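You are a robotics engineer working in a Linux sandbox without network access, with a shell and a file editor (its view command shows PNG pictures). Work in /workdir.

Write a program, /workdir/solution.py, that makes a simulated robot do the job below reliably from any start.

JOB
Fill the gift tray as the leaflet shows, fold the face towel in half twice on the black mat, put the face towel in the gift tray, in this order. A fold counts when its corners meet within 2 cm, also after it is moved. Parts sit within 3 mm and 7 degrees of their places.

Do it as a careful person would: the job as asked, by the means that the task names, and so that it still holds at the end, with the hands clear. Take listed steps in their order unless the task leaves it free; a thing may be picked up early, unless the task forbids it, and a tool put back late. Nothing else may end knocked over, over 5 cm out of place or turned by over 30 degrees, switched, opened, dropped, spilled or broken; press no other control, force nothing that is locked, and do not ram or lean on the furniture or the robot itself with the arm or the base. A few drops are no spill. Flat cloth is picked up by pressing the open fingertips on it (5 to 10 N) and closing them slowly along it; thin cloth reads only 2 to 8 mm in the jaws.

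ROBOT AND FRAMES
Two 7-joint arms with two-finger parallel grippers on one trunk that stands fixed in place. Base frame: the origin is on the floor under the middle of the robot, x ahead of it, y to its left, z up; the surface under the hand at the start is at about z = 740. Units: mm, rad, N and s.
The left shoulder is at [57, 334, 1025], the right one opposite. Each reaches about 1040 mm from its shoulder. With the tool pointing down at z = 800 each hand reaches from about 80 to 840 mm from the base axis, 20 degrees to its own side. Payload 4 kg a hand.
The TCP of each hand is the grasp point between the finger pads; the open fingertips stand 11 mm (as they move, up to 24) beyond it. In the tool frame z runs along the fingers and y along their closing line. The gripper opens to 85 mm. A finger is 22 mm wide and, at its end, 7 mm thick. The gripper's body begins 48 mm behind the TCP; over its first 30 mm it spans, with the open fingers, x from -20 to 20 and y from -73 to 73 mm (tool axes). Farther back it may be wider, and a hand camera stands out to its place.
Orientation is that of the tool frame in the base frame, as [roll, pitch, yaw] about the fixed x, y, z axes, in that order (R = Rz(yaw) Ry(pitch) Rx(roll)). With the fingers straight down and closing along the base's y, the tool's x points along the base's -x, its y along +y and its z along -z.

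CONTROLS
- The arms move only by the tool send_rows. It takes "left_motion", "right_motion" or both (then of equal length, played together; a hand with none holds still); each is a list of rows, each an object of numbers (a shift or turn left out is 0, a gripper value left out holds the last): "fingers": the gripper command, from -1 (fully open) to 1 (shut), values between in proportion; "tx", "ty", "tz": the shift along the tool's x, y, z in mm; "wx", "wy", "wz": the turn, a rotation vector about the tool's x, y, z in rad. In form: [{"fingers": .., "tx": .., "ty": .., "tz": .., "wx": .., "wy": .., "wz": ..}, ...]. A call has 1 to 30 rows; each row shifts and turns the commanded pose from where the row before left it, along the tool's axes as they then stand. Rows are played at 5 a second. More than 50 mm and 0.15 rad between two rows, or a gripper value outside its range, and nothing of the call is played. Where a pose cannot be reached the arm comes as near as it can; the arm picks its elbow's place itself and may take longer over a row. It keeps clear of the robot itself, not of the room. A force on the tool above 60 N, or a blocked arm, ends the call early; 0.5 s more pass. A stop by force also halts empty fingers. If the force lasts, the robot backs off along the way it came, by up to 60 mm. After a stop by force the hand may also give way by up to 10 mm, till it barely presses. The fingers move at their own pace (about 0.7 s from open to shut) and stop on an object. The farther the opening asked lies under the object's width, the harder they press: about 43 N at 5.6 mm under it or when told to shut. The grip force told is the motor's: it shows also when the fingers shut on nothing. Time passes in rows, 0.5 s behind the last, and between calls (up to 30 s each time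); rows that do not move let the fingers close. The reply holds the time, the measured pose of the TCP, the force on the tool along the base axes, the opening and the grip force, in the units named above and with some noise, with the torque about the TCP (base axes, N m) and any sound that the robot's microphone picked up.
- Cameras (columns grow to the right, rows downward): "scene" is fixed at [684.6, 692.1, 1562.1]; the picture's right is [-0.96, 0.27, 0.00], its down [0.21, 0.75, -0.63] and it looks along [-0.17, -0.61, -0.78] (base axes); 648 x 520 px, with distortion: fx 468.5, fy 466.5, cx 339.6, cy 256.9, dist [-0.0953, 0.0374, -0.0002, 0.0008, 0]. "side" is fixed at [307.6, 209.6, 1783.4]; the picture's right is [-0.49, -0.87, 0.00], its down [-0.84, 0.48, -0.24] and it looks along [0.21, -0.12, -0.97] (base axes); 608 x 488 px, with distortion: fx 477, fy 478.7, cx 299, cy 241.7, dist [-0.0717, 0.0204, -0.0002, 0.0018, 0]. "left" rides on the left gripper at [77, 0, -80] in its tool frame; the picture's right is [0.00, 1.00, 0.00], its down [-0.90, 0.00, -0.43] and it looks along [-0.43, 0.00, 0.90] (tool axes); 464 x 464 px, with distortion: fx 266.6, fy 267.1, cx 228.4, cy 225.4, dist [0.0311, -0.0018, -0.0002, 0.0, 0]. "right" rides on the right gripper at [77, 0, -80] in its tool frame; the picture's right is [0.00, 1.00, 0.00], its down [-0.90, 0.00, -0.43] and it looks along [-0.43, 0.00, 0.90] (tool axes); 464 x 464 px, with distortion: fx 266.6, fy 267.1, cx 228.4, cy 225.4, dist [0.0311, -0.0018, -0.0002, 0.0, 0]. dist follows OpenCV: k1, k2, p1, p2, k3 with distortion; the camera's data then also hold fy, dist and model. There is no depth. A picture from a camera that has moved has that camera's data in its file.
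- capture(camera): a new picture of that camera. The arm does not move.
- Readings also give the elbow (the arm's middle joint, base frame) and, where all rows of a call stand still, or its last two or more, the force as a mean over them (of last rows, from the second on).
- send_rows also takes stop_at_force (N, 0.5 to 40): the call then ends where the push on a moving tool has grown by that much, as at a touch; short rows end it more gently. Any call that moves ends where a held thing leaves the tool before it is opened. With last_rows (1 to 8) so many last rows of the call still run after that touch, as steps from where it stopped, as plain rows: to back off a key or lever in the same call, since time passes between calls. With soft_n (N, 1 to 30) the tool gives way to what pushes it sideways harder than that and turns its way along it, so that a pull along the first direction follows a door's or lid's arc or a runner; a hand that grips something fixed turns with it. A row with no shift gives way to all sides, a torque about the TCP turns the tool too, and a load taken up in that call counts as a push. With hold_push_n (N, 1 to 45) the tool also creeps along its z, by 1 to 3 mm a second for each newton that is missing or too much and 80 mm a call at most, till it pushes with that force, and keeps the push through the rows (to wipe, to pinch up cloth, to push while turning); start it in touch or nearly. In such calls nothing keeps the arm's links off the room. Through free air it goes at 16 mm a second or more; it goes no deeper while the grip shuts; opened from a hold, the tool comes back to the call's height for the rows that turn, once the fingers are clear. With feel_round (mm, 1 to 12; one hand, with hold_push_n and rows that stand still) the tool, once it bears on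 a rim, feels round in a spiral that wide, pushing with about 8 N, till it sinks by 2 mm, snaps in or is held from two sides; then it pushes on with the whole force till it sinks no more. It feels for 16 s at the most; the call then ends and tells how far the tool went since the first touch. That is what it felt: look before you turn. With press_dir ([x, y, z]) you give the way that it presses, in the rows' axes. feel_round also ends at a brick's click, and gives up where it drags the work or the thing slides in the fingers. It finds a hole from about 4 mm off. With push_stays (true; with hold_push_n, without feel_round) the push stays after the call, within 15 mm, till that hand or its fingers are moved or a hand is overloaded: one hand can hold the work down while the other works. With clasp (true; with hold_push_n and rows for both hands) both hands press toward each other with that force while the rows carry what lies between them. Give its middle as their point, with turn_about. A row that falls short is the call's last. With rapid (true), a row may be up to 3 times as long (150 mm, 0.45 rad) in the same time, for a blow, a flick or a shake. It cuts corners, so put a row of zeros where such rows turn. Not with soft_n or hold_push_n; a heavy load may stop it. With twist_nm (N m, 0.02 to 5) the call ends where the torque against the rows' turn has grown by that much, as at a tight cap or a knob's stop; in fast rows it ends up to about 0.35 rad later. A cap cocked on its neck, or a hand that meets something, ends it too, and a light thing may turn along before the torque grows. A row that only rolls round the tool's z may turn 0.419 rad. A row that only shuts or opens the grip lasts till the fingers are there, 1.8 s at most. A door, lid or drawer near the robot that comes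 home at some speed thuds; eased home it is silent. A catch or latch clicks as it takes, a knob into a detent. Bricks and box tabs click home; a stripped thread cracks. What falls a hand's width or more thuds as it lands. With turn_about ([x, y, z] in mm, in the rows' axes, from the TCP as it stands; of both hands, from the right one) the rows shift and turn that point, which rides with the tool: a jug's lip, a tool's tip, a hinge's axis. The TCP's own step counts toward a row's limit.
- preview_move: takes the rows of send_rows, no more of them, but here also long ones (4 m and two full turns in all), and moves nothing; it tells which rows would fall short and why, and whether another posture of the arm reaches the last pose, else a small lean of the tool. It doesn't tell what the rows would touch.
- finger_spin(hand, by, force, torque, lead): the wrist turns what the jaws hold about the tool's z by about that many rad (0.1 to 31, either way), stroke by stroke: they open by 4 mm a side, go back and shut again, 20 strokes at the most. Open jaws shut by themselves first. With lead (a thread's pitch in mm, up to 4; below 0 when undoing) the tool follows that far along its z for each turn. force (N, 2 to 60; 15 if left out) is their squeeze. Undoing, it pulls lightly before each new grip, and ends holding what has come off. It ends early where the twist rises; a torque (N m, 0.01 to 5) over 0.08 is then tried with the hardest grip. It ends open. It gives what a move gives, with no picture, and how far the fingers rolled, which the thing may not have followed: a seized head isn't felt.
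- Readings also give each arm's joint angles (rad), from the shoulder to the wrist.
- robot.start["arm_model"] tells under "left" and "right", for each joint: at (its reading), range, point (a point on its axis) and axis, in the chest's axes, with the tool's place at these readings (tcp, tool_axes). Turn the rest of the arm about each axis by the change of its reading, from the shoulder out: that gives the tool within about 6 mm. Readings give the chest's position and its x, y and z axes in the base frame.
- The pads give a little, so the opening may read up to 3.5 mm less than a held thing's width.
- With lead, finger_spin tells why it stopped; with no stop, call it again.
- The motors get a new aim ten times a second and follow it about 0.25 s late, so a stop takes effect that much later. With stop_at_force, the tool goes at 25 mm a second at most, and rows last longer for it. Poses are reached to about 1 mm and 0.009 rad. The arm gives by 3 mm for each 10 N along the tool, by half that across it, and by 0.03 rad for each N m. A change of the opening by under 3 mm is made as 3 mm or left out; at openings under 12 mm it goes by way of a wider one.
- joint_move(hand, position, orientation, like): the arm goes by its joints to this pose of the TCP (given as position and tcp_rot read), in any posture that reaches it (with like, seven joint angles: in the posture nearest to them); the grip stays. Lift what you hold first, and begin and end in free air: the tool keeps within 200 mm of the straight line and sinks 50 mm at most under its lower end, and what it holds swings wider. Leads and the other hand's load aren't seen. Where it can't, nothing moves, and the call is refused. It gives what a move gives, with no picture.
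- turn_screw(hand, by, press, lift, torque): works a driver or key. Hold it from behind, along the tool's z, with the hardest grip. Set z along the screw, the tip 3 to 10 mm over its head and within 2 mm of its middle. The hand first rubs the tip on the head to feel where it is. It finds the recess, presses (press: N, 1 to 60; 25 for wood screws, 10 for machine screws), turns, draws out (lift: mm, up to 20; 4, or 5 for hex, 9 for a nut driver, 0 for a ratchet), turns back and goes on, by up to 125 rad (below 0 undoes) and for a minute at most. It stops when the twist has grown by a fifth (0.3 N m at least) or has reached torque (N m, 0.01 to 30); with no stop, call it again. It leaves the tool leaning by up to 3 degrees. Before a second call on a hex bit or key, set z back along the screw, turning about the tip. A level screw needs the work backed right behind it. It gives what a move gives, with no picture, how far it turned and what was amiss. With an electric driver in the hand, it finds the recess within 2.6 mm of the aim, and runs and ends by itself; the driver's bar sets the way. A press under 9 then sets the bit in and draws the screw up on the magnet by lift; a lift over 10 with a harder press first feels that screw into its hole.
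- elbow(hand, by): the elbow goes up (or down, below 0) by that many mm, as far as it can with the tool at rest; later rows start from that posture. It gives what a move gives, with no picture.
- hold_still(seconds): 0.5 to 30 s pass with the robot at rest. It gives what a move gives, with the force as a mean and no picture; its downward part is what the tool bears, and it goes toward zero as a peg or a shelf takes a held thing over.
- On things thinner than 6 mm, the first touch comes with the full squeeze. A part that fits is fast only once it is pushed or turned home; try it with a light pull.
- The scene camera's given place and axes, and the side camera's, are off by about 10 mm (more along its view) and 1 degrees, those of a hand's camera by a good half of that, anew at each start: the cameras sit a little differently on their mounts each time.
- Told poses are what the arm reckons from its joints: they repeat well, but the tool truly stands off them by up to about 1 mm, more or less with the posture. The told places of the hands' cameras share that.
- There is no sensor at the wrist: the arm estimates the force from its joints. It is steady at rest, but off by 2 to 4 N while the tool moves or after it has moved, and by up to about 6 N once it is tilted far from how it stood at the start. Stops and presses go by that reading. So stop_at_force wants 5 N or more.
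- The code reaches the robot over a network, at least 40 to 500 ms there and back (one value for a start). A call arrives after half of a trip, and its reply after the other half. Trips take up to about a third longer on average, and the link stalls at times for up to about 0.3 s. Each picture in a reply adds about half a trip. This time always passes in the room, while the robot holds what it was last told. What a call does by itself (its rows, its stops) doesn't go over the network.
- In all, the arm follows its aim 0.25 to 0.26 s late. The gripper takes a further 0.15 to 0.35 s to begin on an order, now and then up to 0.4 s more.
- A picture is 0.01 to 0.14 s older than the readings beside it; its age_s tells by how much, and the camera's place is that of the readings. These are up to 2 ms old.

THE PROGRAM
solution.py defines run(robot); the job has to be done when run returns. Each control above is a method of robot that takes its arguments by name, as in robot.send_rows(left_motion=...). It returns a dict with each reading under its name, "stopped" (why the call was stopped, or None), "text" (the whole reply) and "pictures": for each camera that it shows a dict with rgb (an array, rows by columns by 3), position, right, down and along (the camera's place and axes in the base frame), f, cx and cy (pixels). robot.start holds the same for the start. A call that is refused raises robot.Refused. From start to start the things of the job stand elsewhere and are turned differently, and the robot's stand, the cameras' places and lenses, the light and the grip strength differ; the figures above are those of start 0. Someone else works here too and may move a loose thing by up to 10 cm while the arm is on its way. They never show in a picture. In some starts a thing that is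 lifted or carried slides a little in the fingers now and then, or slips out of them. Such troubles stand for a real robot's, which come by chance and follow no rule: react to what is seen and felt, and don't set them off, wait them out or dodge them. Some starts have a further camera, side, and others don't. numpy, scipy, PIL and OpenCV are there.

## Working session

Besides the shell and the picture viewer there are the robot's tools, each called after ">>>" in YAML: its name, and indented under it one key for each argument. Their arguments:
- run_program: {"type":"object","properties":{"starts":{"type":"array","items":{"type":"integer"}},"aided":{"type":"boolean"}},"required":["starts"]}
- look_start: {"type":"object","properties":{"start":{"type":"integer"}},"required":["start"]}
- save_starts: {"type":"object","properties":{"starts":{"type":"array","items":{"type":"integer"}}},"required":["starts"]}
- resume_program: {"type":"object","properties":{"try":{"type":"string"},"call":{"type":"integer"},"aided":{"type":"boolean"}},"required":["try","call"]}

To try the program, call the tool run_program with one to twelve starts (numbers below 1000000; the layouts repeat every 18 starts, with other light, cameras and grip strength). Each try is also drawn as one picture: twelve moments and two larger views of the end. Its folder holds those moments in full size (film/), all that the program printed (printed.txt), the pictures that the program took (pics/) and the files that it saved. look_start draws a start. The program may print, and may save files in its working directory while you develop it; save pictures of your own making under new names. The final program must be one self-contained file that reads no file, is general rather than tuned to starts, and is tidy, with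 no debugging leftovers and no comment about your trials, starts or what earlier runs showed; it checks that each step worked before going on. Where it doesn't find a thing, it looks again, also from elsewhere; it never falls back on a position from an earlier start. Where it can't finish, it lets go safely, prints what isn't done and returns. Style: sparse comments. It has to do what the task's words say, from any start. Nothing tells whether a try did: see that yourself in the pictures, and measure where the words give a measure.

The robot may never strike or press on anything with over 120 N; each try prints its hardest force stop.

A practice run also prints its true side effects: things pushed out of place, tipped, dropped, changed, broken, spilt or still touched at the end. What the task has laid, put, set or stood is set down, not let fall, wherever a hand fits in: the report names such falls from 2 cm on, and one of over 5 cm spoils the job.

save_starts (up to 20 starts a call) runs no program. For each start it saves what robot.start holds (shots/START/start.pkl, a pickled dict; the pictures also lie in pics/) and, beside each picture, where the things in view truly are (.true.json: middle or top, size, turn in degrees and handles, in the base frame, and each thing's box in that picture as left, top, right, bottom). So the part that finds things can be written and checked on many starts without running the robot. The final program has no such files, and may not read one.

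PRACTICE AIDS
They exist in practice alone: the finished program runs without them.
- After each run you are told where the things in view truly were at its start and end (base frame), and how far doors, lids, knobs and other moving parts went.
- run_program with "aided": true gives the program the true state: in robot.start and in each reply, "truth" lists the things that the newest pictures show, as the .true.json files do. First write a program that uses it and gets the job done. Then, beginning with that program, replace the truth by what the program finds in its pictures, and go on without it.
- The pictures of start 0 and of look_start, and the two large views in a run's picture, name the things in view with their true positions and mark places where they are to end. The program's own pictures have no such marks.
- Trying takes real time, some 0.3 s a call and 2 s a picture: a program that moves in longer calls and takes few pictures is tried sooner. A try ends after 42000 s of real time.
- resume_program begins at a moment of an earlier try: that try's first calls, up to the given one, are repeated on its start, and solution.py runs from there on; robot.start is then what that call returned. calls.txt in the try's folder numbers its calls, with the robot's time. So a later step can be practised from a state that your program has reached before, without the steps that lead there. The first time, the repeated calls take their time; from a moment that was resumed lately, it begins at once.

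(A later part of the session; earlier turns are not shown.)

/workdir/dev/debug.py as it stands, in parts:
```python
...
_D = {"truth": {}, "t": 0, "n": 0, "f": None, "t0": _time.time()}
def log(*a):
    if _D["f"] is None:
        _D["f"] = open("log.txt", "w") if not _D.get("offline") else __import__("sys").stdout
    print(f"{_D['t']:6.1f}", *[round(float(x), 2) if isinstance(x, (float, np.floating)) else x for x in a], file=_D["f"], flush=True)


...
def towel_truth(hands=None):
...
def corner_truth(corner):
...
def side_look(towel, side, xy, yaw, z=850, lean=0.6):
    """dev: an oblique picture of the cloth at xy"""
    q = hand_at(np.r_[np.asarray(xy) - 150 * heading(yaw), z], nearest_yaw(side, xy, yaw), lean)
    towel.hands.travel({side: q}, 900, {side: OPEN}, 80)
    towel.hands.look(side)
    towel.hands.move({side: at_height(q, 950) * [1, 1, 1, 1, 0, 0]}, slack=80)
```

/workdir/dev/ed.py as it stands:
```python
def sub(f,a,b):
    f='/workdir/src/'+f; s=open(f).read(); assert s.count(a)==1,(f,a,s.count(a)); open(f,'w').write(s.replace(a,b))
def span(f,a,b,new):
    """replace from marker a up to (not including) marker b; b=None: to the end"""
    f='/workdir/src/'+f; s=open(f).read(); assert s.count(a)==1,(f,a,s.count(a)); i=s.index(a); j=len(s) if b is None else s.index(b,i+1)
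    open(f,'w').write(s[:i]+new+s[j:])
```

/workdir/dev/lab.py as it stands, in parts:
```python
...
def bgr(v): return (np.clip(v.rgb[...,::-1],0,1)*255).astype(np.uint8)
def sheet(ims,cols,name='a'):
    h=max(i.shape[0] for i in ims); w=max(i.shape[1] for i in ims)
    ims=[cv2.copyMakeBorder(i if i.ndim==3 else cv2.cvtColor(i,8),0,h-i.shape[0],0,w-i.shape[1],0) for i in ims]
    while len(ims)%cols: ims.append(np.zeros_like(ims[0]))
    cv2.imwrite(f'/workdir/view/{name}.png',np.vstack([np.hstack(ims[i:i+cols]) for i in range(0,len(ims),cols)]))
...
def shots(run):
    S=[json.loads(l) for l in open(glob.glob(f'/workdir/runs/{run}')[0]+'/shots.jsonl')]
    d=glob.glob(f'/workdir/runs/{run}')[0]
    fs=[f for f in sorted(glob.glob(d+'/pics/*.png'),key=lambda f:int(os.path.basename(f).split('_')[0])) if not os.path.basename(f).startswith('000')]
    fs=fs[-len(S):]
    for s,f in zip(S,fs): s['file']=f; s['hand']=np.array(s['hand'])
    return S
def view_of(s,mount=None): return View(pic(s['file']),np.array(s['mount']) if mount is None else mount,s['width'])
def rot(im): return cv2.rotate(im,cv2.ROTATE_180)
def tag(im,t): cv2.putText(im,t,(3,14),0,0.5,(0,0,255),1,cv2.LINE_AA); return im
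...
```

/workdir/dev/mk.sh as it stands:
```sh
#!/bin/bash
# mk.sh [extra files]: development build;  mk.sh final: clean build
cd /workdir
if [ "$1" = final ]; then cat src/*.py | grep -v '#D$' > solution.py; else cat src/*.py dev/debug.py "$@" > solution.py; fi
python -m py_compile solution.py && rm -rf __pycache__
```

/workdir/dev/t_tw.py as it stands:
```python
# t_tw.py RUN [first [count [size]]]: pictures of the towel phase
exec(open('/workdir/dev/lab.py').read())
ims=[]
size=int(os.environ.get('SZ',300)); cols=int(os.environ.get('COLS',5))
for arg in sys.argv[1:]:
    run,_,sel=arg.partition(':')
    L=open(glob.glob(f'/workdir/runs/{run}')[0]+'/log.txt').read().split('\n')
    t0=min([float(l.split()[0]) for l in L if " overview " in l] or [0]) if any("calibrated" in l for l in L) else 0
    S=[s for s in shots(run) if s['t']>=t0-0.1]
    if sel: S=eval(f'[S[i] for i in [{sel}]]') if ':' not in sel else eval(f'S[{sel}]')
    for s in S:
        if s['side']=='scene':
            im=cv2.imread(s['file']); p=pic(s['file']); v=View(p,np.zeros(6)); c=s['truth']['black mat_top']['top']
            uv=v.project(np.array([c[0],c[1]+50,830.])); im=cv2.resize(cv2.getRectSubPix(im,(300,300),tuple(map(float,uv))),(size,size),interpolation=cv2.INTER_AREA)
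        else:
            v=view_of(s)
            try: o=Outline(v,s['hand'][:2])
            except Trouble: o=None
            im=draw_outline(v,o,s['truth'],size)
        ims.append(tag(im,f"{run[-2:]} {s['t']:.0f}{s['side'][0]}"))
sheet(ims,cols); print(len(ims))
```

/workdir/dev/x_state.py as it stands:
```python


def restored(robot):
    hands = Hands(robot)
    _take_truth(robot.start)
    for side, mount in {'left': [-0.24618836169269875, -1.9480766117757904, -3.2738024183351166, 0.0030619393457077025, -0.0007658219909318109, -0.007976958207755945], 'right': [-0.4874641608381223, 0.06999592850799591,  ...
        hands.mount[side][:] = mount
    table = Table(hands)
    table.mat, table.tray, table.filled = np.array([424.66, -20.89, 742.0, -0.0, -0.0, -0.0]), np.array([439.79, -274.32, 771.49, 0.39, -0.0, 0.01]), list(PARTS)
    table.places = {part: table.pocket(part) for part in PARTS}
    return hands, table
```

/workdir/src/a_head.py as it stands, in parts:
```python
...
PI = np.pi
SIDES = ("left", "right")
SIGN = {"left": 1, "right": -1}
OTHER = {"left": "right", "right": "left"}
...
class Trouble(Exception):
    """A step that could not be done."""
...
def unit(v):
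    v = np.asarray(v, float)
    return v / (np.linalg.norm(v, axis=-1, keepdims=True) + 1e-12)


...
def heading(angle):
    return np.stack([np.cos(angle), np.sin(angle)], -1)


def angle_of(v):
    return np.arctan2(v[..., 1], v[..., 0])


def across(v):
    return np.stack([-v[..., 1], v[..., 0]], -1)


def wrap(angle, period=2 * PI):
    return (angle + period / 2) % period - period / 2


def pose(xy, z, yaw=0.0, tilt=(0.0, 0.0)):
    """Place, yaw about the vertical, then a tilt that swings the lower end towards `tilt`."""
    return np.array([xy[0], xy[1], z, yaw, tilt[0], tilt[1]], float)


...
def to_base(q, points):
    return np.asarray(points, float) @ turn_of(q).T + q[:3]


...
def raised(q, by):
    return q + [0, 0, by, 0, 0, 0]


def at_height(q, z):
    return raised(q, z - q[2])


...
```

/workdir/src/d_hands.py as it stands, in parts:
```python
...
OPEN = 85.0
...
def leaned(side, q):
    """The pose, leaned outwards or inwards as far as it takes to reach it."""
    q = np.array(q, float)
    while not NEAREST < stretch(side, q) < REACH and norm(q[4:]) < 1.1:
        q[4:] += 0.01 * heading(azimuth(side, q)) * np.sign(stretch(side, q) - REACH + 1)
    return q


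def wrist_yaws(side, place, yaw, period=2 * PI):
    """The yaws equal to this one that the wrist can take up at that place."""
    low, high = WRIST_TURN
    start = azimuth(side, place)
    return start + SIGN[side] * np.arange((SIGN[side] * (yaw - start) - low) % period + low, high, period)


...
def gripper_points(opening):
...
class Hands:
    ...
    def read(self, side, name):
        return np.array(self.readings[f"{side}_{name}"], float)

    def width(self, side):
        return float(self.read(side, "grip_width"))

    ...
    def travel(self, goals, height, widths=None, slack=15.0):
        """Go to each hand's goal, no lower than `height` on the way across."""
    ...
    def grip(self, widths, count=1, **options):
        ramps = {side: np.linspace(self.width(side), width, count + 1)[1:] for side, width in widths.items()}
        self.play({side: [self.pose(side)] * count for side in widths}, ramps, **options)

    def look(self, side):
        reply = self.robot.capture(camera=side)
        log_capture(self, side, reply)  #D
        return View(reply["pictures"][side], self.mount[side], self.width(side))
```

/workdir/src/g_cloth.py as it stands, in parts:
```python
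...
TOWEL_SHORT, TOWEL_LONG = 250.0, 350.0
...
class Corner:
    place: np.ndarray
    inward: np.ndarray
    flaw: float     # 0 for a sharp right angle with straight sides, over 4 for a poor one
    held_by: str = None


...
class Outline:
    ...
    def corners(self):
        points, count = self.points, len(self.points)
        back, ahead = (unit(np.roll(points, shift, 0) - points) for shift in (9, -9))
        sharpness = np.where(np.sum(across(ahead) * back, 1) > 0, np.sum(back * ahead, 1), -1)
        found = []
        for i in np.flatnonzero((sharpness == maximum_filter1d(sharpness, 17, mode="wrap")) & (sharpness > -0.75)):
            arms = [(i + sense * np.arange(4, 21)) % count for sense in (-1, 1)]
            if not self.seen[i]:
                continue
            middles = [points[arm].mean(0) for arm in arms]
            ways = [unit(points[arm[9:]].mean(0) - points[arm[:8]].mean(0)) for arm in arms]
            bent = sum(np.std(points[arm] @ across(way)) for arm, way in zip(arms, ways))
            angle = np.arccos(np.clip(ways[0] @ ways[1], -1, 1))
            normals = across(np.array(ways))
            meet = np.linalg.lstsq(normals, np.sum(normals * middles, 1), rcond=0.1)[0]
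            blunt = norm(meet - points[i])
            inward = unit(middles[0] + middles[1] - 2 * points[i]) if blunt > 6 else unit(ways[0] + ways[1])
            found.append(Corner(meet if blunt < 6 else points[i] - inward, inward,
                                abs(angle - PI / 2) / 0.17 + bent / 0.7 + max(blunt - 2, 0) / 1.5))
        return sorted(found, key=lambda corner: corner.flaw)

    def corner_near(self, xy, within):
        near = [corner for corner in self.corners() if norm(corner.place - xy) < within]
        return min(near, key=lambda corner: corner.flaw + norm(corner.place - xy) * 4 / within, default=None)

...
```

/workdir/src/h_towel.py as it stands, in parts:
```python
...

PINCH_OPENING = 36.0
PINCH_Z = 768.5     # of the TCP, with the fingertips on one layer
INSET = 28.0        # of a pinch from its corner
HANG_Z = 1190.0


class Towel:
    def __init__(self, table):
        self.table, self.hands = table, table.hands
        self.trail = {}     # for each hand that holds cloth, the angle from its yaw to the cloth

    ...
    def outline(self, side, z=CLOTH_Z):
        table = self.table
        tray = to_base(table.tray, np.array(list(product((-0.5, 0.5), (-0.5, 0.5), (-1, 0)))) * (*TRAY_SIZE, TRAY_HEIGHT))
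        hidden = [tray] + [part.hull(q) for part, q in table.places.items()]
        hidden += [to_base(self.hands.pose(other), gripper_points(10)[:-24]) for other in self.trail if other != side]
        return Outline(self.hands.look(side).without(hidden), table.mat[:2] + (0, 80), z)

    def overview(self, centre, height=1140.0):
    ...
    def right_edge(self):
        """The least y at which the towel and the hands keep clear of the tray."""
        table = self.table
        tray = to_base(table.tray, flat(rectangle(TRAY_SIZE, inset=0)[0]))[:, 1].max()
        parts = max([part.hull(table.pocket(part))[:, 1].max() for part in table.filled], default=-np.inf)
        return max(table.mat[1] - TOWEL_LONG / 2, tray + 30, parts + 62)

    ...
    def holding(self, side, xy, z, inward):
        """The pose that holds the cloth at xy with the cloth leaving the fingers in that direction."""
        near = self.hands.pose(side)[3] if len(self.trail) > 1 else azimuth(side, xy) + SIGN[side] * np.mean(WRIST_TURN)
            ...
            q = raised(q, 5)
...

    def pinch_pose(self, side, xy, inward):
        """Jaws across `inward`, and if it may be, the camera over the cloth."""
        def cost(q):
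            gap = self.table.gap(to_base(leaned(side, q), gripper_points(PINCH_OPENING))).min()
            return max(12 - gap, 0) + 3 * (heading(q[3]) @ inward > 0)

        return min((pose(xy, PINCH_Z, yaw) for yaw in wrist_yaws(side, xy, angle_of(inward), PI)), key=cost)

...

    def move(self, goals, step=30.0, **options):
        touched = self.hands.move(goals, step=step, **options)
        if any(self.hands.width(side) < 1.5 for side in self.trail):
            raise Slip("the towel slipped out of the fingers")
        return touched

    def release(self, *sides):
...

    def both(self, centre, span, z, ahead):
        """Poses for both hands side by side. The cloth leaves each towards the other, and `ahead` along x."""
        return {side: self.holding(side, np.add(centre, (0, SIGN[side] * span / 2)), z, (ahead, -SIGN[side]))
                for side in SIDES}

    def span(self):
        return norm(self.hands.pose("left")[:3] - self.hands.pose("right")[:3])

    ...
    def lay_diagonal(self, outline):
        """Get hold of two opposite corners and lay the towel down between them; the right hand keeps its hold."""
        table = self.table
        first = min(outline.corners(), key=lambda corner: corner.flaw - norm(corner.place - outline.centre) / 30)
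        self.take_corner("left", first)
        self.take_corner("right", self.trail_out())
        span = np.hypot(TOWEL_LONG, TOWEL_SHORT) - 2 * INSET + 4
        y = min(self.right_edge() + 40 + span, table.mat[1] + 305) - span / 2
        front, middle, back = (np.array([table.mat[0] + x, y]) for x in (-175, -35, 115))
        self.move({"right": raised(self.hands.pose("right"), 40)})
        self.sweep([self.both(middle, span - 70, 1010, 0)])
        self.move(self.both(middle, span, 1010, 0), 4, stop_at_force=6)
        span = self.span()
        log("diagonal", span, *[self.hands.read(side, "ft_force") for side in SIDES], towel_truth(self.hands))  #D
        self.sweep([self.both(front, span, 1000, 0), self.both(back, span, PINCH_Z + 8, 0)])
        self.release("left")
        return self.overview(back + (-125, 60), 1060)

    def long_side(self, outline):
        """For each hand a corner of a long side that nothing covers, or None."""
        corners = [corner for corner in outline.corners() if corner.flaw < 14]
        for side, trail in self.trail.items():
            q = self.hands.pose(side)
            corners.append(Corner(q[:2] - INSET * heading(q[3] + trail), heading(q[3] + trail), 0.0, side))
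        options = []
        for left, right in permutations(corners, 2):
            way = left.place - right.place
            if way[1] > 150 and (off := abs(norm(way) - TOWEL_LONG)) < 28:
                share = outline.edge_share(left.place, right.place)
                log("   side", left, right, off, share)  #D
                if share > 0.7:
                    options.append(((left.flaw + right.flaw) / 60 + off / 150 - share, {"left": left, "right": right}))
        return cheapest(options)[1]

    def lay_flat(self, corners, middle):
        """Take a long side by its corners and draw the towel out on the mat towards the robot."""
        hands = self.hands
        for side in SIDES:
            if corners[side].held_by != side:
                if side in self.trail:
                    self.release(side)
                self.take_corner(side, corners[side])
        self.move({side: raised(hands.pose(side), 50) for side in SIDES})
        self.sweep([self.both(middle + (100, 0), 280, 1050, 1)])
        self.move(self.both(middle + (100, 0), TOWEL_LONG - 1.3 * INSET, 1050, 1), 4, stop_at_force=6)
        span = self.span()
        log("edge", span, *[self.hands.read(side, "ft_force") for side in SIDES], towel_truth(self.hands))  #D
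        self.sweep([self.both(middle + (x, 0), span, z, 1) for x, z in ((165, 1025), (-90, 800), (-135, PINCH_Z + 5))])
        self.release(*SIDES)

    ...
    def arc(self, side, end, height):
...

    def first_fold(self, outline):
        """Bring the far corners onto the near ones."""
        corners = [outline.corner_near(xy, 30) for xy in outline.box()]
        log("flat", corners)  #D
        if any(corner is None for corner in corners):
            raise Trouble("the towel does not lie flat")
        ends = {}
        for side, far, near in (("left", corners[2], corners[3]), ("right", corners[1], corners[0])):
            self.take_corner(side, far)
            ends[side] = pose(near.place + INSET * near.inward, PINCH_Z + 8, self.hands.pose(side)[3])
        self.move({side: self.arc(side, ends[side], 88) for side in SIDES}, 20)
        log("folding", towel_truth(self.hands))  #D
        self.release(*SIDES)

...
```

>>> resume_program:
  try: "010_start2"
  call: 266
  aided: true

```text
start 2: the program crashed; ended at 607 s after 9 calls; force stops 0; side effects: gt towel is still touched; picture: runs/013_start2/film.png
truly, at the start (base frame, mm): gift tray middle [440.0, -274.0, 757.0], turned -68.0 degrees; face cream jar middle [258.0, 226.0, 762.0], turned 107.0 degrees; serum bottle middle [610.0, 88.0, 784.0], turned 80.0 degrees; wrapped soap middle [486.0, 246.0, 765.0], turned -91.0 degrees; lip balm middle [695.0, 143.0, 773.0], turned -59.0 degrees; roll-on perfume middle [684.0, 216.0, 780.0], turned -34.0 degrees; face towel middle [419.0, 46.0, 761.0], its own corners [[342.0, 9.0, 745.0], [441.0, -55.0, 748.0], [524.0, 168.0, 746.0], [299.0, 73.0, 745.0]], 36% lying open; black mat top [425.0, -20.0, 742.0], turned 90.0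 degrees; gift tray top [410.0, -286.0, 746.0], turned 112.0 degrees; gift tray leaflet middle [768.0, -112.0, 873.0], turned -94.0 degrees; saddle hook middle [356.0, 385.0, 771.0], turned -90.0 degrees; rack post middle [505.0, 405.0, 818.0], turned 90.0 degrees; saddle hook middle [356.0, 430.0, 771.0], turned -90.0 degrees; beige foundation bottle middle [488.0, -555.0, 776.0], turned -90.0 degrees; cream foundation bottle middle [554.0, -555.0, 776.0], turned -90.0 degrees; hook holder middle [377.0, 430.0, 760.0], turned -90.0 degrees
truly, at the end (base frame, mm): gift tray middle [440.0, -274.0, 757.0], turned -68.0 degrees; face cream jar middle [525.0, -168.0, 777.0], turned -142.0 degrees; serum bottle middle [578.0, -300.0, 797.0], turned -138.0 degrees; wrapped soap middle [553.0, -237.0, 779.0], turned 113.0 degrees; lip balm middle [541.0, -209.0, 788.0], turned 35.0 degrees; roll-on perfume middle [564.0, -267.0, 794.0], turned -9.0 degrees; face towel middle [476.0, 142.0, 748.0], its own corners [[540.0, -78.0, 760.0], [352.0, 77.0, 745.0], [532.0, 361.0, 757.0], [340.0, 208.0, 743.0]], 57% lying open; black mat top [425.0, -20.0, 742.0], turned 90.0 degrees; gift tray top [410.0, -286.0, 746.0], turned 112.0 degrees; saddle hook middle [356.0, 385.0, 771.0], turned -90.0 degrees; saddle hook middle [356.0, 430.0, 771.0], turned -90.0 degrees; hook holder middle [377.0, 430.0, 760.0], turned -90.0 degrees; gift tray leaflet middle [768.0, -112.0, 873.0], turned -94.0 degrees; rack post middle [505.0, 405.0, 818.0], turned 90.0 degrees; saddle hook middle [356.0, 475.0, 771.0], turned -90.0 degrees; rack post middle [505.0, 475.0, 818.0], turned 90.0 degrees
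Traceback (most recent call last):
  File "solution.py", line 1716, in run
    towel.lay_flat(towel.long_side(towel.overview(np.array([415., 200]), 1060)), middle)
    ~~~~~~~~~~~~~~^^^^^^^^^^^^^^^^^^^^^^^^^^^^^^^^^^^^^^^^^^^^^^^^^^^^^^^^^^^^^^^^^^^^^^
  File "solution.py", line 1546, in lay_flat
    self.take_corner(side, corners[side])
    ~~~~~~~~~~~~~~~~^^^^^^^^^^^^^^^^^^^^^
  File "solution.py", line 1464, in take_corner
    self.pinch(side, close.place + INSET * close.inward, close.inward)
    ~~~~~~~~~~^^^^^^^^^^^^^^^^^^^^^^^^^^^^^^^^^^^^^^^^^^^^^^^^^^^^^^^^
  File "solution.py", line 1454, in pinch
    raise Trouble("the fingers did not get hold of the towel")
<run_path>.Trouble: the fingers did not get hold of the towel
```

```bash
cd /workdir; cut -c1-300 runs/013_start2/log.txt | sed -E 's/ +/ /g'; cut -c1-150 runs/013_start2/moves.txt | sed -E 's/ +/ /g' | tail -3
```

```text
 591.1 overview 53030.4 [[337, -46], [544, -51], [554, 356], [347, 361]] [<340,210 @-11 f1.3>, <346,68 @11 f1.6>, <553,356 @-116 f5.7>] TRUE [[540,-78,760],[348,71,745],[549,356,761],[342,211,745]] open 0.59 top 762.0 sides [243,349,253,351]
 591.1 side <340,210 @-11 f1.3> <540,-85 @90 f0.0> 6.08 0.99
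 591.1 side <553,356 @-116 f5.7> <346,68 @11 f1.6> 4.06 0.26
 596.6 corner left <340,210 @-11 f1.3> <341,210 @-11 f1.5> nearest D off [-1. -1.] z 745.0
 607.1 pinch left [368.8 204. 768.5] [ 0. -0.] 0.0 29.6
7 598.6 left [367.7 204.5 794.3 2.95 -0. -0. ] miss [-0.34 -0.07 -0.2 0.01 -0. -0. ] w 37.0 0.0 F [-0.5, 0.3, 1.4] j7 0.084 {} 
8 601.1 left [368.8 204. 768.5 2.94 0. -0. ] miss [ 0.76 -0.57 12. -0. 0. -0. ] w 36.3 0.0 F [-1.1, 2.2, 3.7] j7 0.117 {'stop_at_f
9 607.1 left [368.9 203.8 768.3 2.94 0. -0.01] miss [ 0.1 -0.2 -0.2 -0. -0. -0.01] w 0.0 29.6 F [-0.5, 0.0, 5.9] j7 0.124 {'hold_push
```

```bash
cd /workdir && cat > dev/x_pinch.py <<'E'

def run(robot):
    hands, table = restored(robot)
    towel = Towel(table)
    side = "left"
    near = np.array([341., 210])
    # turn of the ridge from the bisector, place along the ridge, place along the closing line, opening, force
    tests = [(45, 18, 22, 50, 7), (45, 18, 28, 44, 7), (-45, 18, -22, 50, 7), (90, 0, 22, 50, 7), (0, 35, 0, 50, 7), (45, 18, 14, 36, 7), (45, 18, 32, 56, 7), (0, 28, 0, 36, 10), (0, 28, 0, 44, 7), (-45, 18, -14, 36, 7)]
    for turn, v, u, opening, force in tests:
        hands.travel({side: pose(near + (28, -5), 880, 2.9)}, 880, {side: OPEN})
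        c = towel.outline(side).corner_near(near, 40)
        near = c.place
        ridge = heading(angle_of(c.inward) + np.deg2rad(turn))
        xy = c.place + v * ridge - u * across(ridge)
        q = towel.pinch_pose(side, xy, ridge)
        hands.move({side: raised(q, 18)}, {side: opening})
        hands.move({side: raised(q, -12)}, step=4, stop_at_force=5)
        t, z = _D["t"], hands.pose(side)[2]
        hands.grip({side: 0}, int(opening / 3.6), hold_push_n=force)
        here, w, f, t = hands.pose(side), hands.width(side), hands.read(side, "grip_force"), _D["t"] - t
        try:
            hands.move({side: raised(here, 25)})
        except Trouble as e:
            pass
        hands.look(side)
        log("TEST", (turn, v, u, opening, force), c, "z", z, "time", t, "w", w, float(f), "lifted", hands.width(side), "D", np.array(_D["truth"]["face towel"]["own_corners"][3]) - hands.pose(side)[:3])
        hands.move({side: raised(here, 2)})
        hands.grip({side: opening + 6}, 4)
E
dev/mk.sh dev/x_state.py dev/x_pinch.py; tail -9 runs/013_start2/calls.txt
```

```text
267 585.6 s send_rows
268 587.6 s send_rows
269 591.1 s send_rows
270 591.2 s capture
271 596.6 s send_rows
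272 596.8 s capture
273 598.6 s send_rows
274 601.1 s send_rows
275 607.1 s send_rows
```

>>> resume_program:
  try: "013_start2"
  call: 270
  aided: true

```text
start 2: the program ran to its end; ended at 776 s after 90 calls; force stops 0; side effects: gt towel is still touched; picture: runs/014_start2/film.png
truly, at the start (base frame, mm): gift tray middle [440.0, -274.0, 757.0], turned -68.0 degrees; face cream jar middle [258.0, 226.0, 762.0], turned 107.0 degrees; serum bottle middle [610.0, 88.0, 784.0], turned 80.0 degrees; wrapped soap middle [486.0, 246.0, 765.0], turned -91.0 degrees; lip balm middle [695.0, 143.0, 773.0], turned -59.0 degrees; roll-on perfume middle [684.0, 216.0, 780.0], turned -34.0 degrees; face towel middle [419.0, 46.0, 761.0], its own corners [[342.0, 9.0, 745.0], [441.0, -55.0, 748.0], [524.0, 168.0, 746.0], [299.0, 73.0, 745.0]], 36% lying open; black mat top [425.0, -20.0, 742.0], turned 90.0 degrees; gift tray top [410.0, -286.0, 746.0], turned 112.0 degrees; gift tray leaflet middle [768.0, -112.0, 873.0], turned -94.0 degrees; saddle hook middle [356.0, 385.0, 771.0], turned -90.0 degrees; rack post middle [505.0, 405.0, 818.0], turned 90.0 degrees; saddle hook middle [356.0, 430.0, 771.0], turned -90.0 degrees; beige foundation bottle middle [488.0, -555.0, 776.0], turned -90.0 degrees; cream foundation bottle middle [554.0, -555.0, 776.0], turned -90.0 degrees; hook holder middle [377.0, 430.0, 760.0], turned -90.0 degrees
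truly, at the end (base frame, mm): gift tray middle [440.0, -274.0, 757.0], turned -68.0 degrees; face cream jar middle [525.0, -168.0, 777.0], turned -142.0 degrees; serum bottle middle [578.0, -300.0, 797.0], turned -138.0 degrees; wrapped soap middle [553.0, -237.0, 779.0], turned 113.0 degrees; lip balm middle [541.0, -209.0, 788.0], turned 35.0 degrees; roll-on perfume middle [564.0, -267.0, 794.0], turned -9.0 degrees; face towel middle [452.0, 133.0, 748.0], its own corners [[540.0, -78.0, 760.0], [349.0, 65.0, 745.0], [447.0, 351.0, 748.0], [295.0, 165.0, 748.0]], 62% lying open; black mat top [425.0, -20.0, 742.0], turned 90.0 degrees; gift tray top [410.0, -286.0, 746.0], turned 112.0 degrees; saddle hook middle [356.0, 385.0, 771.0], turned -90.0 degrees; gift tray leaflet middle [768.0, -112.0, 873.0], turned -94.0 degrees; saddle hook middle [356.0, 430.0, 771.0], turned -90.0 degrees; hook holder middle [377.0, 430.0, 760.0], turned -90.0 degrees; rack post middle [505.0, 405.0, 818.0], turned 90.0 degrees; saddle hook middle [356.0, 475.0, 771.0], turned -90.0 degrees; rack post middle [505.0, 475.0, 818.0], turned 90.0 degrees
```

```bash
cd /workdir; grep -v STOP runs/014_start2/log.txt | cut -c1-200 | sed -E 's/ +/ /g'; cat > dev/t_h.py <<'E'
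# t_h.py RUN slice: crops round the fingertips
exec(open('/workdir/dev/lab.py').read())
S=eval(f'shots(sys.argv[1])[{sys.argv[2]}]')
sheet([tag(cv2.resize(rot(bgr(view_of(s)))[60:400,62:402],(250,250),interpolation=cv2.INTER_AREA),f"{s['t']:.0f}") for s in S],5)
E
python dev/t_h.py 014_start2 1::2
```

```text
 609.0 TEST (45, 18, 22, 50, 7) <341,210 @-11 f1.4> z 766.3 time 6.5 w 7.3 32.3 lifted 7.3 D [-14. -7.8 -22.7]
 627.5 TEST (45, 18, 28, 44, 7) <336,207 @-10 f3.4> z 767.5 time 5.6 w 4.0 37.1 lifted 4.0 D [-17.4 -3. -37.1]
 648.1 TEST (-45, 18, -22, 50, 7) <337,205 @-10 f1.4> z 764.7 time 8.2 w 6.3 16.5 lifted 6.3 D [-10.7 11. -27. ]
 666.3 TEST (90, 0, 22, 50, 7) <330,193 @-3 f2.8> z 766.3 time 4.7 w 4.3 37.0 lifted 4.3 D [ -1.1 4.5 -25. ]
 685.3 TEST (0, 35, 0, 50, 7) <316,189 @0 f2.6> z 766.9 time 6.0 w 3.6 36.9 lifted 3.6 D [-34.7 -4.5 -13. ]
 700.2 TEST (45, 18, 14, 36, 7) <307,182 @-1 f3.7> z 768.6 time 3.5 w 4.3 27.2 lifted 4.3 D [-12.9 -11.2 -24.3]
 724.7 TEST (45, 18, 32, 56, 7) <308,179 @3 f1.2> z 765.9 time 11.4 w 7.9 16.5 lifted 7.9 D [-17.9 -2.2 -33.8]
 744.7 TEST (0, 28, 0, 36, 10) <309,170 @2 f2.4> z 769.0 time 7.9 w 0.0 3.9 lifted 0.0 D [-37.1 1.6 -47. ]
 759.2 TEST (0, 28, 0, 44, 7) <300,172 @1 f1.0> z 767.5 time 3.8 w 3.6 37.2 lifted 3.6 D [-26.6 5.3 -15.4]
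 772.5 TEST (-45, 18, -14, 36, 7) <299,168 @4 f0.9> z 768.8 time 2.7 w 5.3 24.5 lifted 5.0 D [-12. 9.9 -15.9]
```

View /workdir/view/a.png

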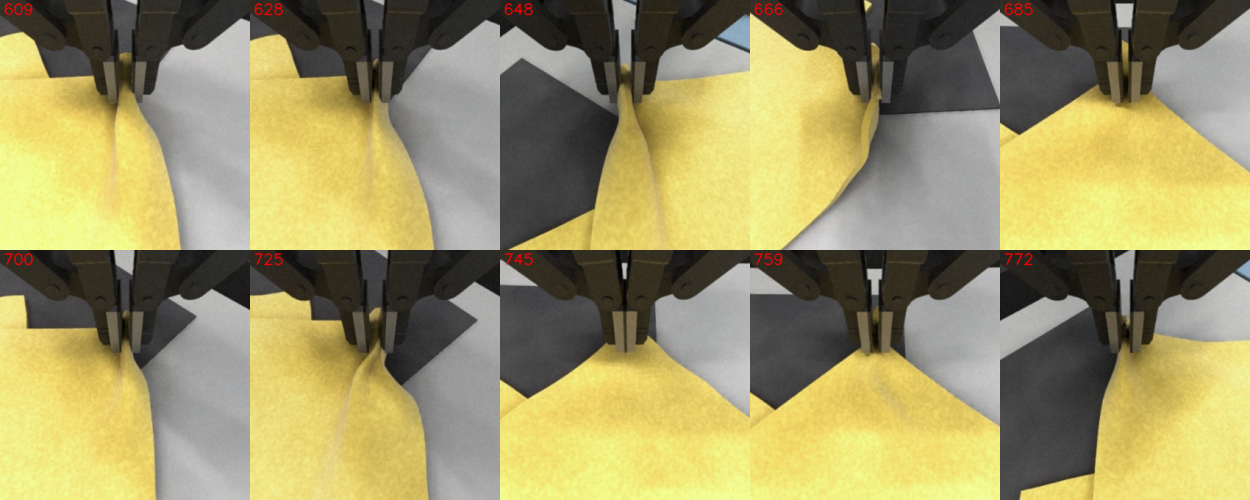

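```bash
cd /workdir && python - <<'E'
exec(open('/workdir/dev/ed.py').read())
sub('g_cloth.py','    held_by: str = None\n','    angle: float = PI / 2\n    held_by: str = None\n')
sub('g_cloth.py','max(blunt - 2, 0) / 1.5))','max(blunt - 2, 0) / 1.5, angle))')
sub('h_towel.py','heading(q[3] + trail), 0.0, side))','heading(q[3] + trail), 0.0, held_by=side))')
span('h_towel.py','PINCH_OPENING = 36.0','HANG_Z','''PINCH_Z = 768.5     # of the TCP, with the fingertips on one layer
PINCH_OPENING = 36.0
DEPTH = 14.0        # of a pinch from the edge that the jaws close across
INSET = 20.0        # of a pinch from the corner
''')
sub('h_towel.py','''for each hand that holds cloth, the angle from its yaw to the cloth''','''for each hand that holds cloth, the angle from its yaw to where the cloth runs''')
sub('h_towel.py','tray + 30, parts + 62','tray + 18, parts + 38')
span('h_towel.py','    def pinch_pose(self','    def move(self','''    def pinch_pose(self, side, xy, ridge):
        """Jaws across the ridge that they are to raise, and if it may be, the camera over that ridge."""
        def cost(q):
            gap = self.table.gap(to_base(leaned(side, q), gripper_points(PINCH_OPENING))).min()
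            return max(8 - gap, 0) + 3 * (heading(q[3]) @ ridge > 0)

        return min((pose(xy, PINCH_Z, yaw) for yaw in wrist_yaws(side, xy, angle_of(ridge), PI)), key=cost)

    def pinch(self, side, xy, ridge, opening=PINCH_OPENING, over=22):
        hands, q = self.hands, leaned(side, self.pinch_pose(side, xy, ridge))
        hands.move({side: [at_height(q, max(850, min(hands.pose(side)[2], 880))), raised(q, over)]}, {side: opening})
        if not hands.move({side: raised(q, -14)}, step=4, stop_at_force=5):
            raise Trouble("the fingers found no towel")
        touch = hands.pose(side)  #D
        hands.grip({side: 0}, int(opening / 3.6), hold_push_n=7)
        log("   pinch", side, touch[:3], touch[4:], hands.width(side), hands.read(side, "grip_force"))  #D
        if hands.width(side) < 1.5:
            raise Trouble("the fingers did not get hold of the towel")
        self.trail[side] = wrap(angle_of(ridge) - q[3])

    def corner_grip(self, side, corner, along):
        """Place, ridge and opening: across the edge that runs nearest to `along`, or across a folded tip."""
        if corner.angle < 1.15:
            return corner.place + 30 * corner.inward, corner.inward, 44.0
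        sense = 1 if across(corner.inward) @ along > 0 else -1
        ridge = heading(angle_of(corner.inward) + sense * min(corner.angle, 2.0) / 2)
        return corner.place + INSET * ridge - sense * DEPTH * across(ridge), ridge, PINCH_OPENING

    def take_corner(self, side, corner, along=None):
        """Look at a corner from close by, and pinch it. `along` is the edge to be held, if that is known."""
        way = np.array([0.0, -SIGN[side]]) if along is None else along
        q = self.pinch_pose(side, *self.corner_grip(side, corner, way)[:2])
        self.hands.travel({side: at_height(q, 880)}, 880, {side: OPEN})
        close = self.outline(side).corner_near(corner.place, 22)
        log("corner", side, corner, close, corner_truth(close or corner))  #D
        if close is None:
            raise Trouble("the towel's corner is not where it was")
        self.pinch(side, *self.corner_grip(side, close, way))
        self.trail[side] = wrap(angle_of(close.inward if along is None else along) - self.hands.pose(side)[3])
        return close

''')
span('h_towel.py','    def both(self','    def span(self','''    def both(self, centre, span, z):
        """Poses for both hands side by side, with the cloth running from one to the other."""
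        return {side: self.holding(side, np.add(centre, (0, SIGN[side] * span / 2)), z, (0, -SIGN[side]))
                for side in SIDES}

''')
f='/workdir/src/h_towel.py'; s=open(f).read()
s=s.replace('1010, 0)','1010)').replace('1000, 0)','1000)').replace('PINCH_Z + 8, 0)','PINCH_Z + 8)').replace('1050, 1)','1050)').replace('span, z, 1)','span, z)')
s=s.replace('- 2 * INSET + 4','- 2 * np.hypot(INSET, DEPTH)').replace('TOWEL_LONG - 1.3 * INSET','TOWEL_LONG - 2 * INSET + 2')
s=s.replace('self.take_corner(side, corners[side])','self.take_corner(side, corners[side], unit(corners[OTHER[side]].place - corners[side].place))')
s=s.replace('((165, 1025), (-90, 800), (-135, PINCH_Z + 5))','((165, 1010), (-85, 800), (-125, PINCH_Z + 5))')
open(f,'w').write(s)
span('h_towel.py','        ends = {}','        self.move({side: self.arc','''        ends = {}
        for side, far, near, other in (("left", 2, 3, 1), ("right", 1, 0, 2)):
            along = unit(corners[other].place - corners[far].place)
            self.take_corner(side, corners[far], along)
            back = unit(corners[far].place - corners[near].place)
            ends[side] = pose(corners[near].place + INSET * along + 26 * back, PINCH_Z + 10, self.hands.pose(side)[3])
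''')
E
cat > dev/x_t1.py <<'E'

def run(robot):
    hands, table = restored(robot)
    towel = Towel(table)
    towel.trail.update(right=PI)
    middle = np.array([table.mat[0], towel.right_edge() + TOWEL_LONG / 2])
    towel.lay_flat(towel.long_side(towel.overview(np.array([415., 200]), 1060)), middle)
    middle = middle - (25, 0)
    towel.first_fold(towel.overview(middle))
    o = towel.overview(middle)
    side_look(towel, "left", middle - (60, -60), 0.3)
    box = o.box()
    left, right = box[2:].mean(0), box[:2].mean(0)
    inward = unit(right - left)
    q = towel.pinch_pose("left", left + 16 * inward, across(inward))
    hands.travel({"left": at_height(q, 880)}, 880)
    towel.pinch("left", left + 16 * inward, across(inward), 44, 36)
    end = pose(right - 30 * inward, PINCH_Z + 22, hands.pose("left")[3])
    path = towel.arc("left", end, 120)
    towel.move({"left": path[:3]}, 20)
    log("half", towel_truth(hands))
    towel.move({"left": path[3:]}, 20)
    log("folding", towel_truth(hands))
    towel.release("left")
    towel.overview(middle)
    side_look(towel, "left", middle - (60, 60), 0.3)
E
dev/mk.sh dev/x_state.py dev/x_t1.py
```

```text
(no output)
```

>>> resume_program:
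  try: "013_start2"
  call: 270
  aided: true

```text
start 2: the program ran to its end; ended at 712 s after 52 calls; force stops 0; side effects: none; picture: runs/015_start2/film.png
truly, at the start (base frame, mm): gift tray middle [440.0, -274.0, 757.0], turned -68.0 degrees; face cream jar middle [258.0, 226.0, 762.0], turned 107.0 degrees; serum bottle middle [610.0, 88.0, 784.0], turned 80.0 degrees; wrapped soap middle [486.0, 246.0, 765.0], turned -91.0 degrees; lip balm middle [695.0, 143.0, 773.0], turned -59.0 degrees; roll-on perfume middle [684.0, 216.0, 780.0], turned -34.0 degrees; face towel middle [419.0, 46.0, 761.0], its own corners [[342.0, 9.0, 745.0], [441.0, -55.0, 748.0], [524.0, 168.0, 746.0], [299.0, 73.0, 745.0]], 36% lying open; black mat top [425.0, -20.0, 742.0], turned 90.0 degrees; gift tray top [410.0, -286.0, 746.0], turned 112.0 degrees; gift tray leaflet middle [768.0, -112.0, 873.0], turned -94.0 degrees; saddle hook middle [356.0, 385.0, 771.0], turned -90.0 degrees; rack post middle [505.0, 405.0, 818.0], turned 90.0 degrees; saddle hook middle [356.0, 430.0, 771.0], turned -90.0 degrees; beige foundation bottle middle [488.0, -555.0, 776.0], turned -90.0 degrees; cream foundation bottle middle [554.0, -555.0, 776.0], turned -90.0 degrees; hook holder middle [377.0, 430.0, 760.0], turned -90.0 degrees
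truly, at the end (base frame, mm): gift tray middle [440.0, -274.0, 757.0], turned -68.0 degrees; face cream jar middle [525.0, -168.0, 777.0], turned -142.0 degrees; serum bottle middle [578.0, -300.0, 797.0], turned -138.0 degrees; wrapped soap middle [553.0, -237.0, 779.0], turned 113.0 degrees; lip balm middle [541.0, -209.0, 788.0], turned 35.0 degrees; roll-on perfume middle [564.0, -267.0, 794.0], turned -9.0 degrees; face towel middle [331.0, -29.0, 755.0], its own corners [[274.0, -91.0, 745.0], [263.0, -100.0, 745.0], [270.0, -140.0, 745.0], [306.0, -128.0, 752.0]], 30% lying open; black mat top [425.0, -20.0, 742.0], turned 90.0 degrees; gift tray top [410.0, -286.0, 746.0], turned 112.0 degrees; yellow nail polish middle [356.0, -555.0, 774.0], turned -90.0 degrees; blue nail polish middle [422.0, -555.0, 774.0], turned -90.0 degrees; lipstick cap middle [290.0, -555.0, 760.0], turned 90.0 degrees; beige foundation bottle middle [488.0, -555.0, 776.0], turned -90.0 degrees; lipstick cap middle [356.0, -620.0, 760.0], turned 90.0 degrees; teal nail polish middle [422.0, -620.0, 774.0], turned -90.0 degrees; lipstick cap middle [290.0, -620.0, 760.0], turned 90.0 degrees
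```

```bash
cd /workdir; grep -v -E "   side" runs/015_start2/log.txt | cut -c1-330 | sed -E 's/ +/ /g'; SZ=330 COLS=4 python dev/t_tw.py 015_start2:2:
```

```text
 592.4 overview 52817.92 [[337, -45], [544, -51], [554, 356], [347, 361]] [<346,69 @10 f1.3>, <340,210 @-11 f1.4>, <554,356 @-118 f6.2>] TRUE [[540,-78,760],[348,71,745],[549,356,761],[342,211,745]] open 0.59 top 762.0 sides [243,349,253,351]
 596.7 corner left <340,210 @-11 f1.4> <341,211 @-11 f0.8> nearest D off [-1. -0.] z 745.0
 604.2 pinch left [363.7 201.2 766.9] [ 0. -0.] 4.3 23.8
 610.6 edge 311.5 [-0.4 0.4 0.2] [ 1. 0.4 -1.7] TRUE [[525,-111,1033],[553,-84,813],[512,256,800],[524,241,1026]] open 0.14 top 1039.0 sides [223,343,227,352]
 627.7 overview 88954.88 [[275, -114], [537, -110], [532, 250], [270, 246]] [<523,-111 @130 f1.5>, <525,250 @-130 f2.1>, <270,239 @-43 f2.3>, <276,-117 @59 f7.5>] TRUE [[279,-110,753],[516,-103,757],[526,252,745],[271,237,743]] open 0.97 top 757.0 sides [237,355,255,347]
 627.7 flat [<276,-117 @59 f7.5>, <523,-111 @130 f1.5>, <525,250 @-130 f2.1>, <270,239 @-43 f2.3>]
 631.4 corner left <525,250 @-130 f2.1> <526,251 @-131 f1.8> nearest C off [ 0. -1.] z 745.0
 638.9 pinch left [513.5 230.2 767. ] [-0. -0.01] 4.0 37.1
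 641.9 corner right <523,-111 @130 f1.5> <520,-107 @129 f1.0> nearest B off [ 2. -4.] z 757.0
 651.2 pinch right [508.8 -85.6 768.5] [-0. 0.] 3.6 36.8
 655.7 folding TRUE [[281,-110,745],[302,-104,775],[298,241,753],[279,245,743]] open 0.46 top 775.0 sides [37,346,22,355]
 668.3 overview 50050.56 [[264, -129], [413, -118], [386, 253], [238, 242]] [<238,231 @-36 f1.9>, <264,-121 @46 f2.6>, <383,254 @-128 f2.7>, <396,-122 @135 f3.8>] TRUE [[275,-106,745],[265,-115,745],[238,232,743],[280,246,743]] open 0.54 top 761.0 sides [13,348,44,352]
 689.0 pinch left [313.3 231. 768.8] [-0. 0.] 9.2 36.3
 691.9 half TRUE [[274,-92,745],[264,-101,745],[248,127,886],[294,134,862]] open 0.35 top 887.0 sides [13,269,52,255]
 696.2 folding TRUE [[274,-91,745],[264,-100,745],[265,-102,789],[308,-79,766]] open 0.25 top 803.0 sides [13,44,54,42]
 706.4 overview 28350.72 [[264, -143], [414, -132], [399, 71], [249, 60]] [<269,-143 @54 f1.3>, <393,62 @-132 f1.9>, <412,-130 @138 f5.7>, <254,46 @-29 f7.4>] TRUE [[274,-91,745],[263,-100,745],[270,-140,745],[306,-128,752]] open 0.3 top 774.0 sides [14,41,39,49]
11
```

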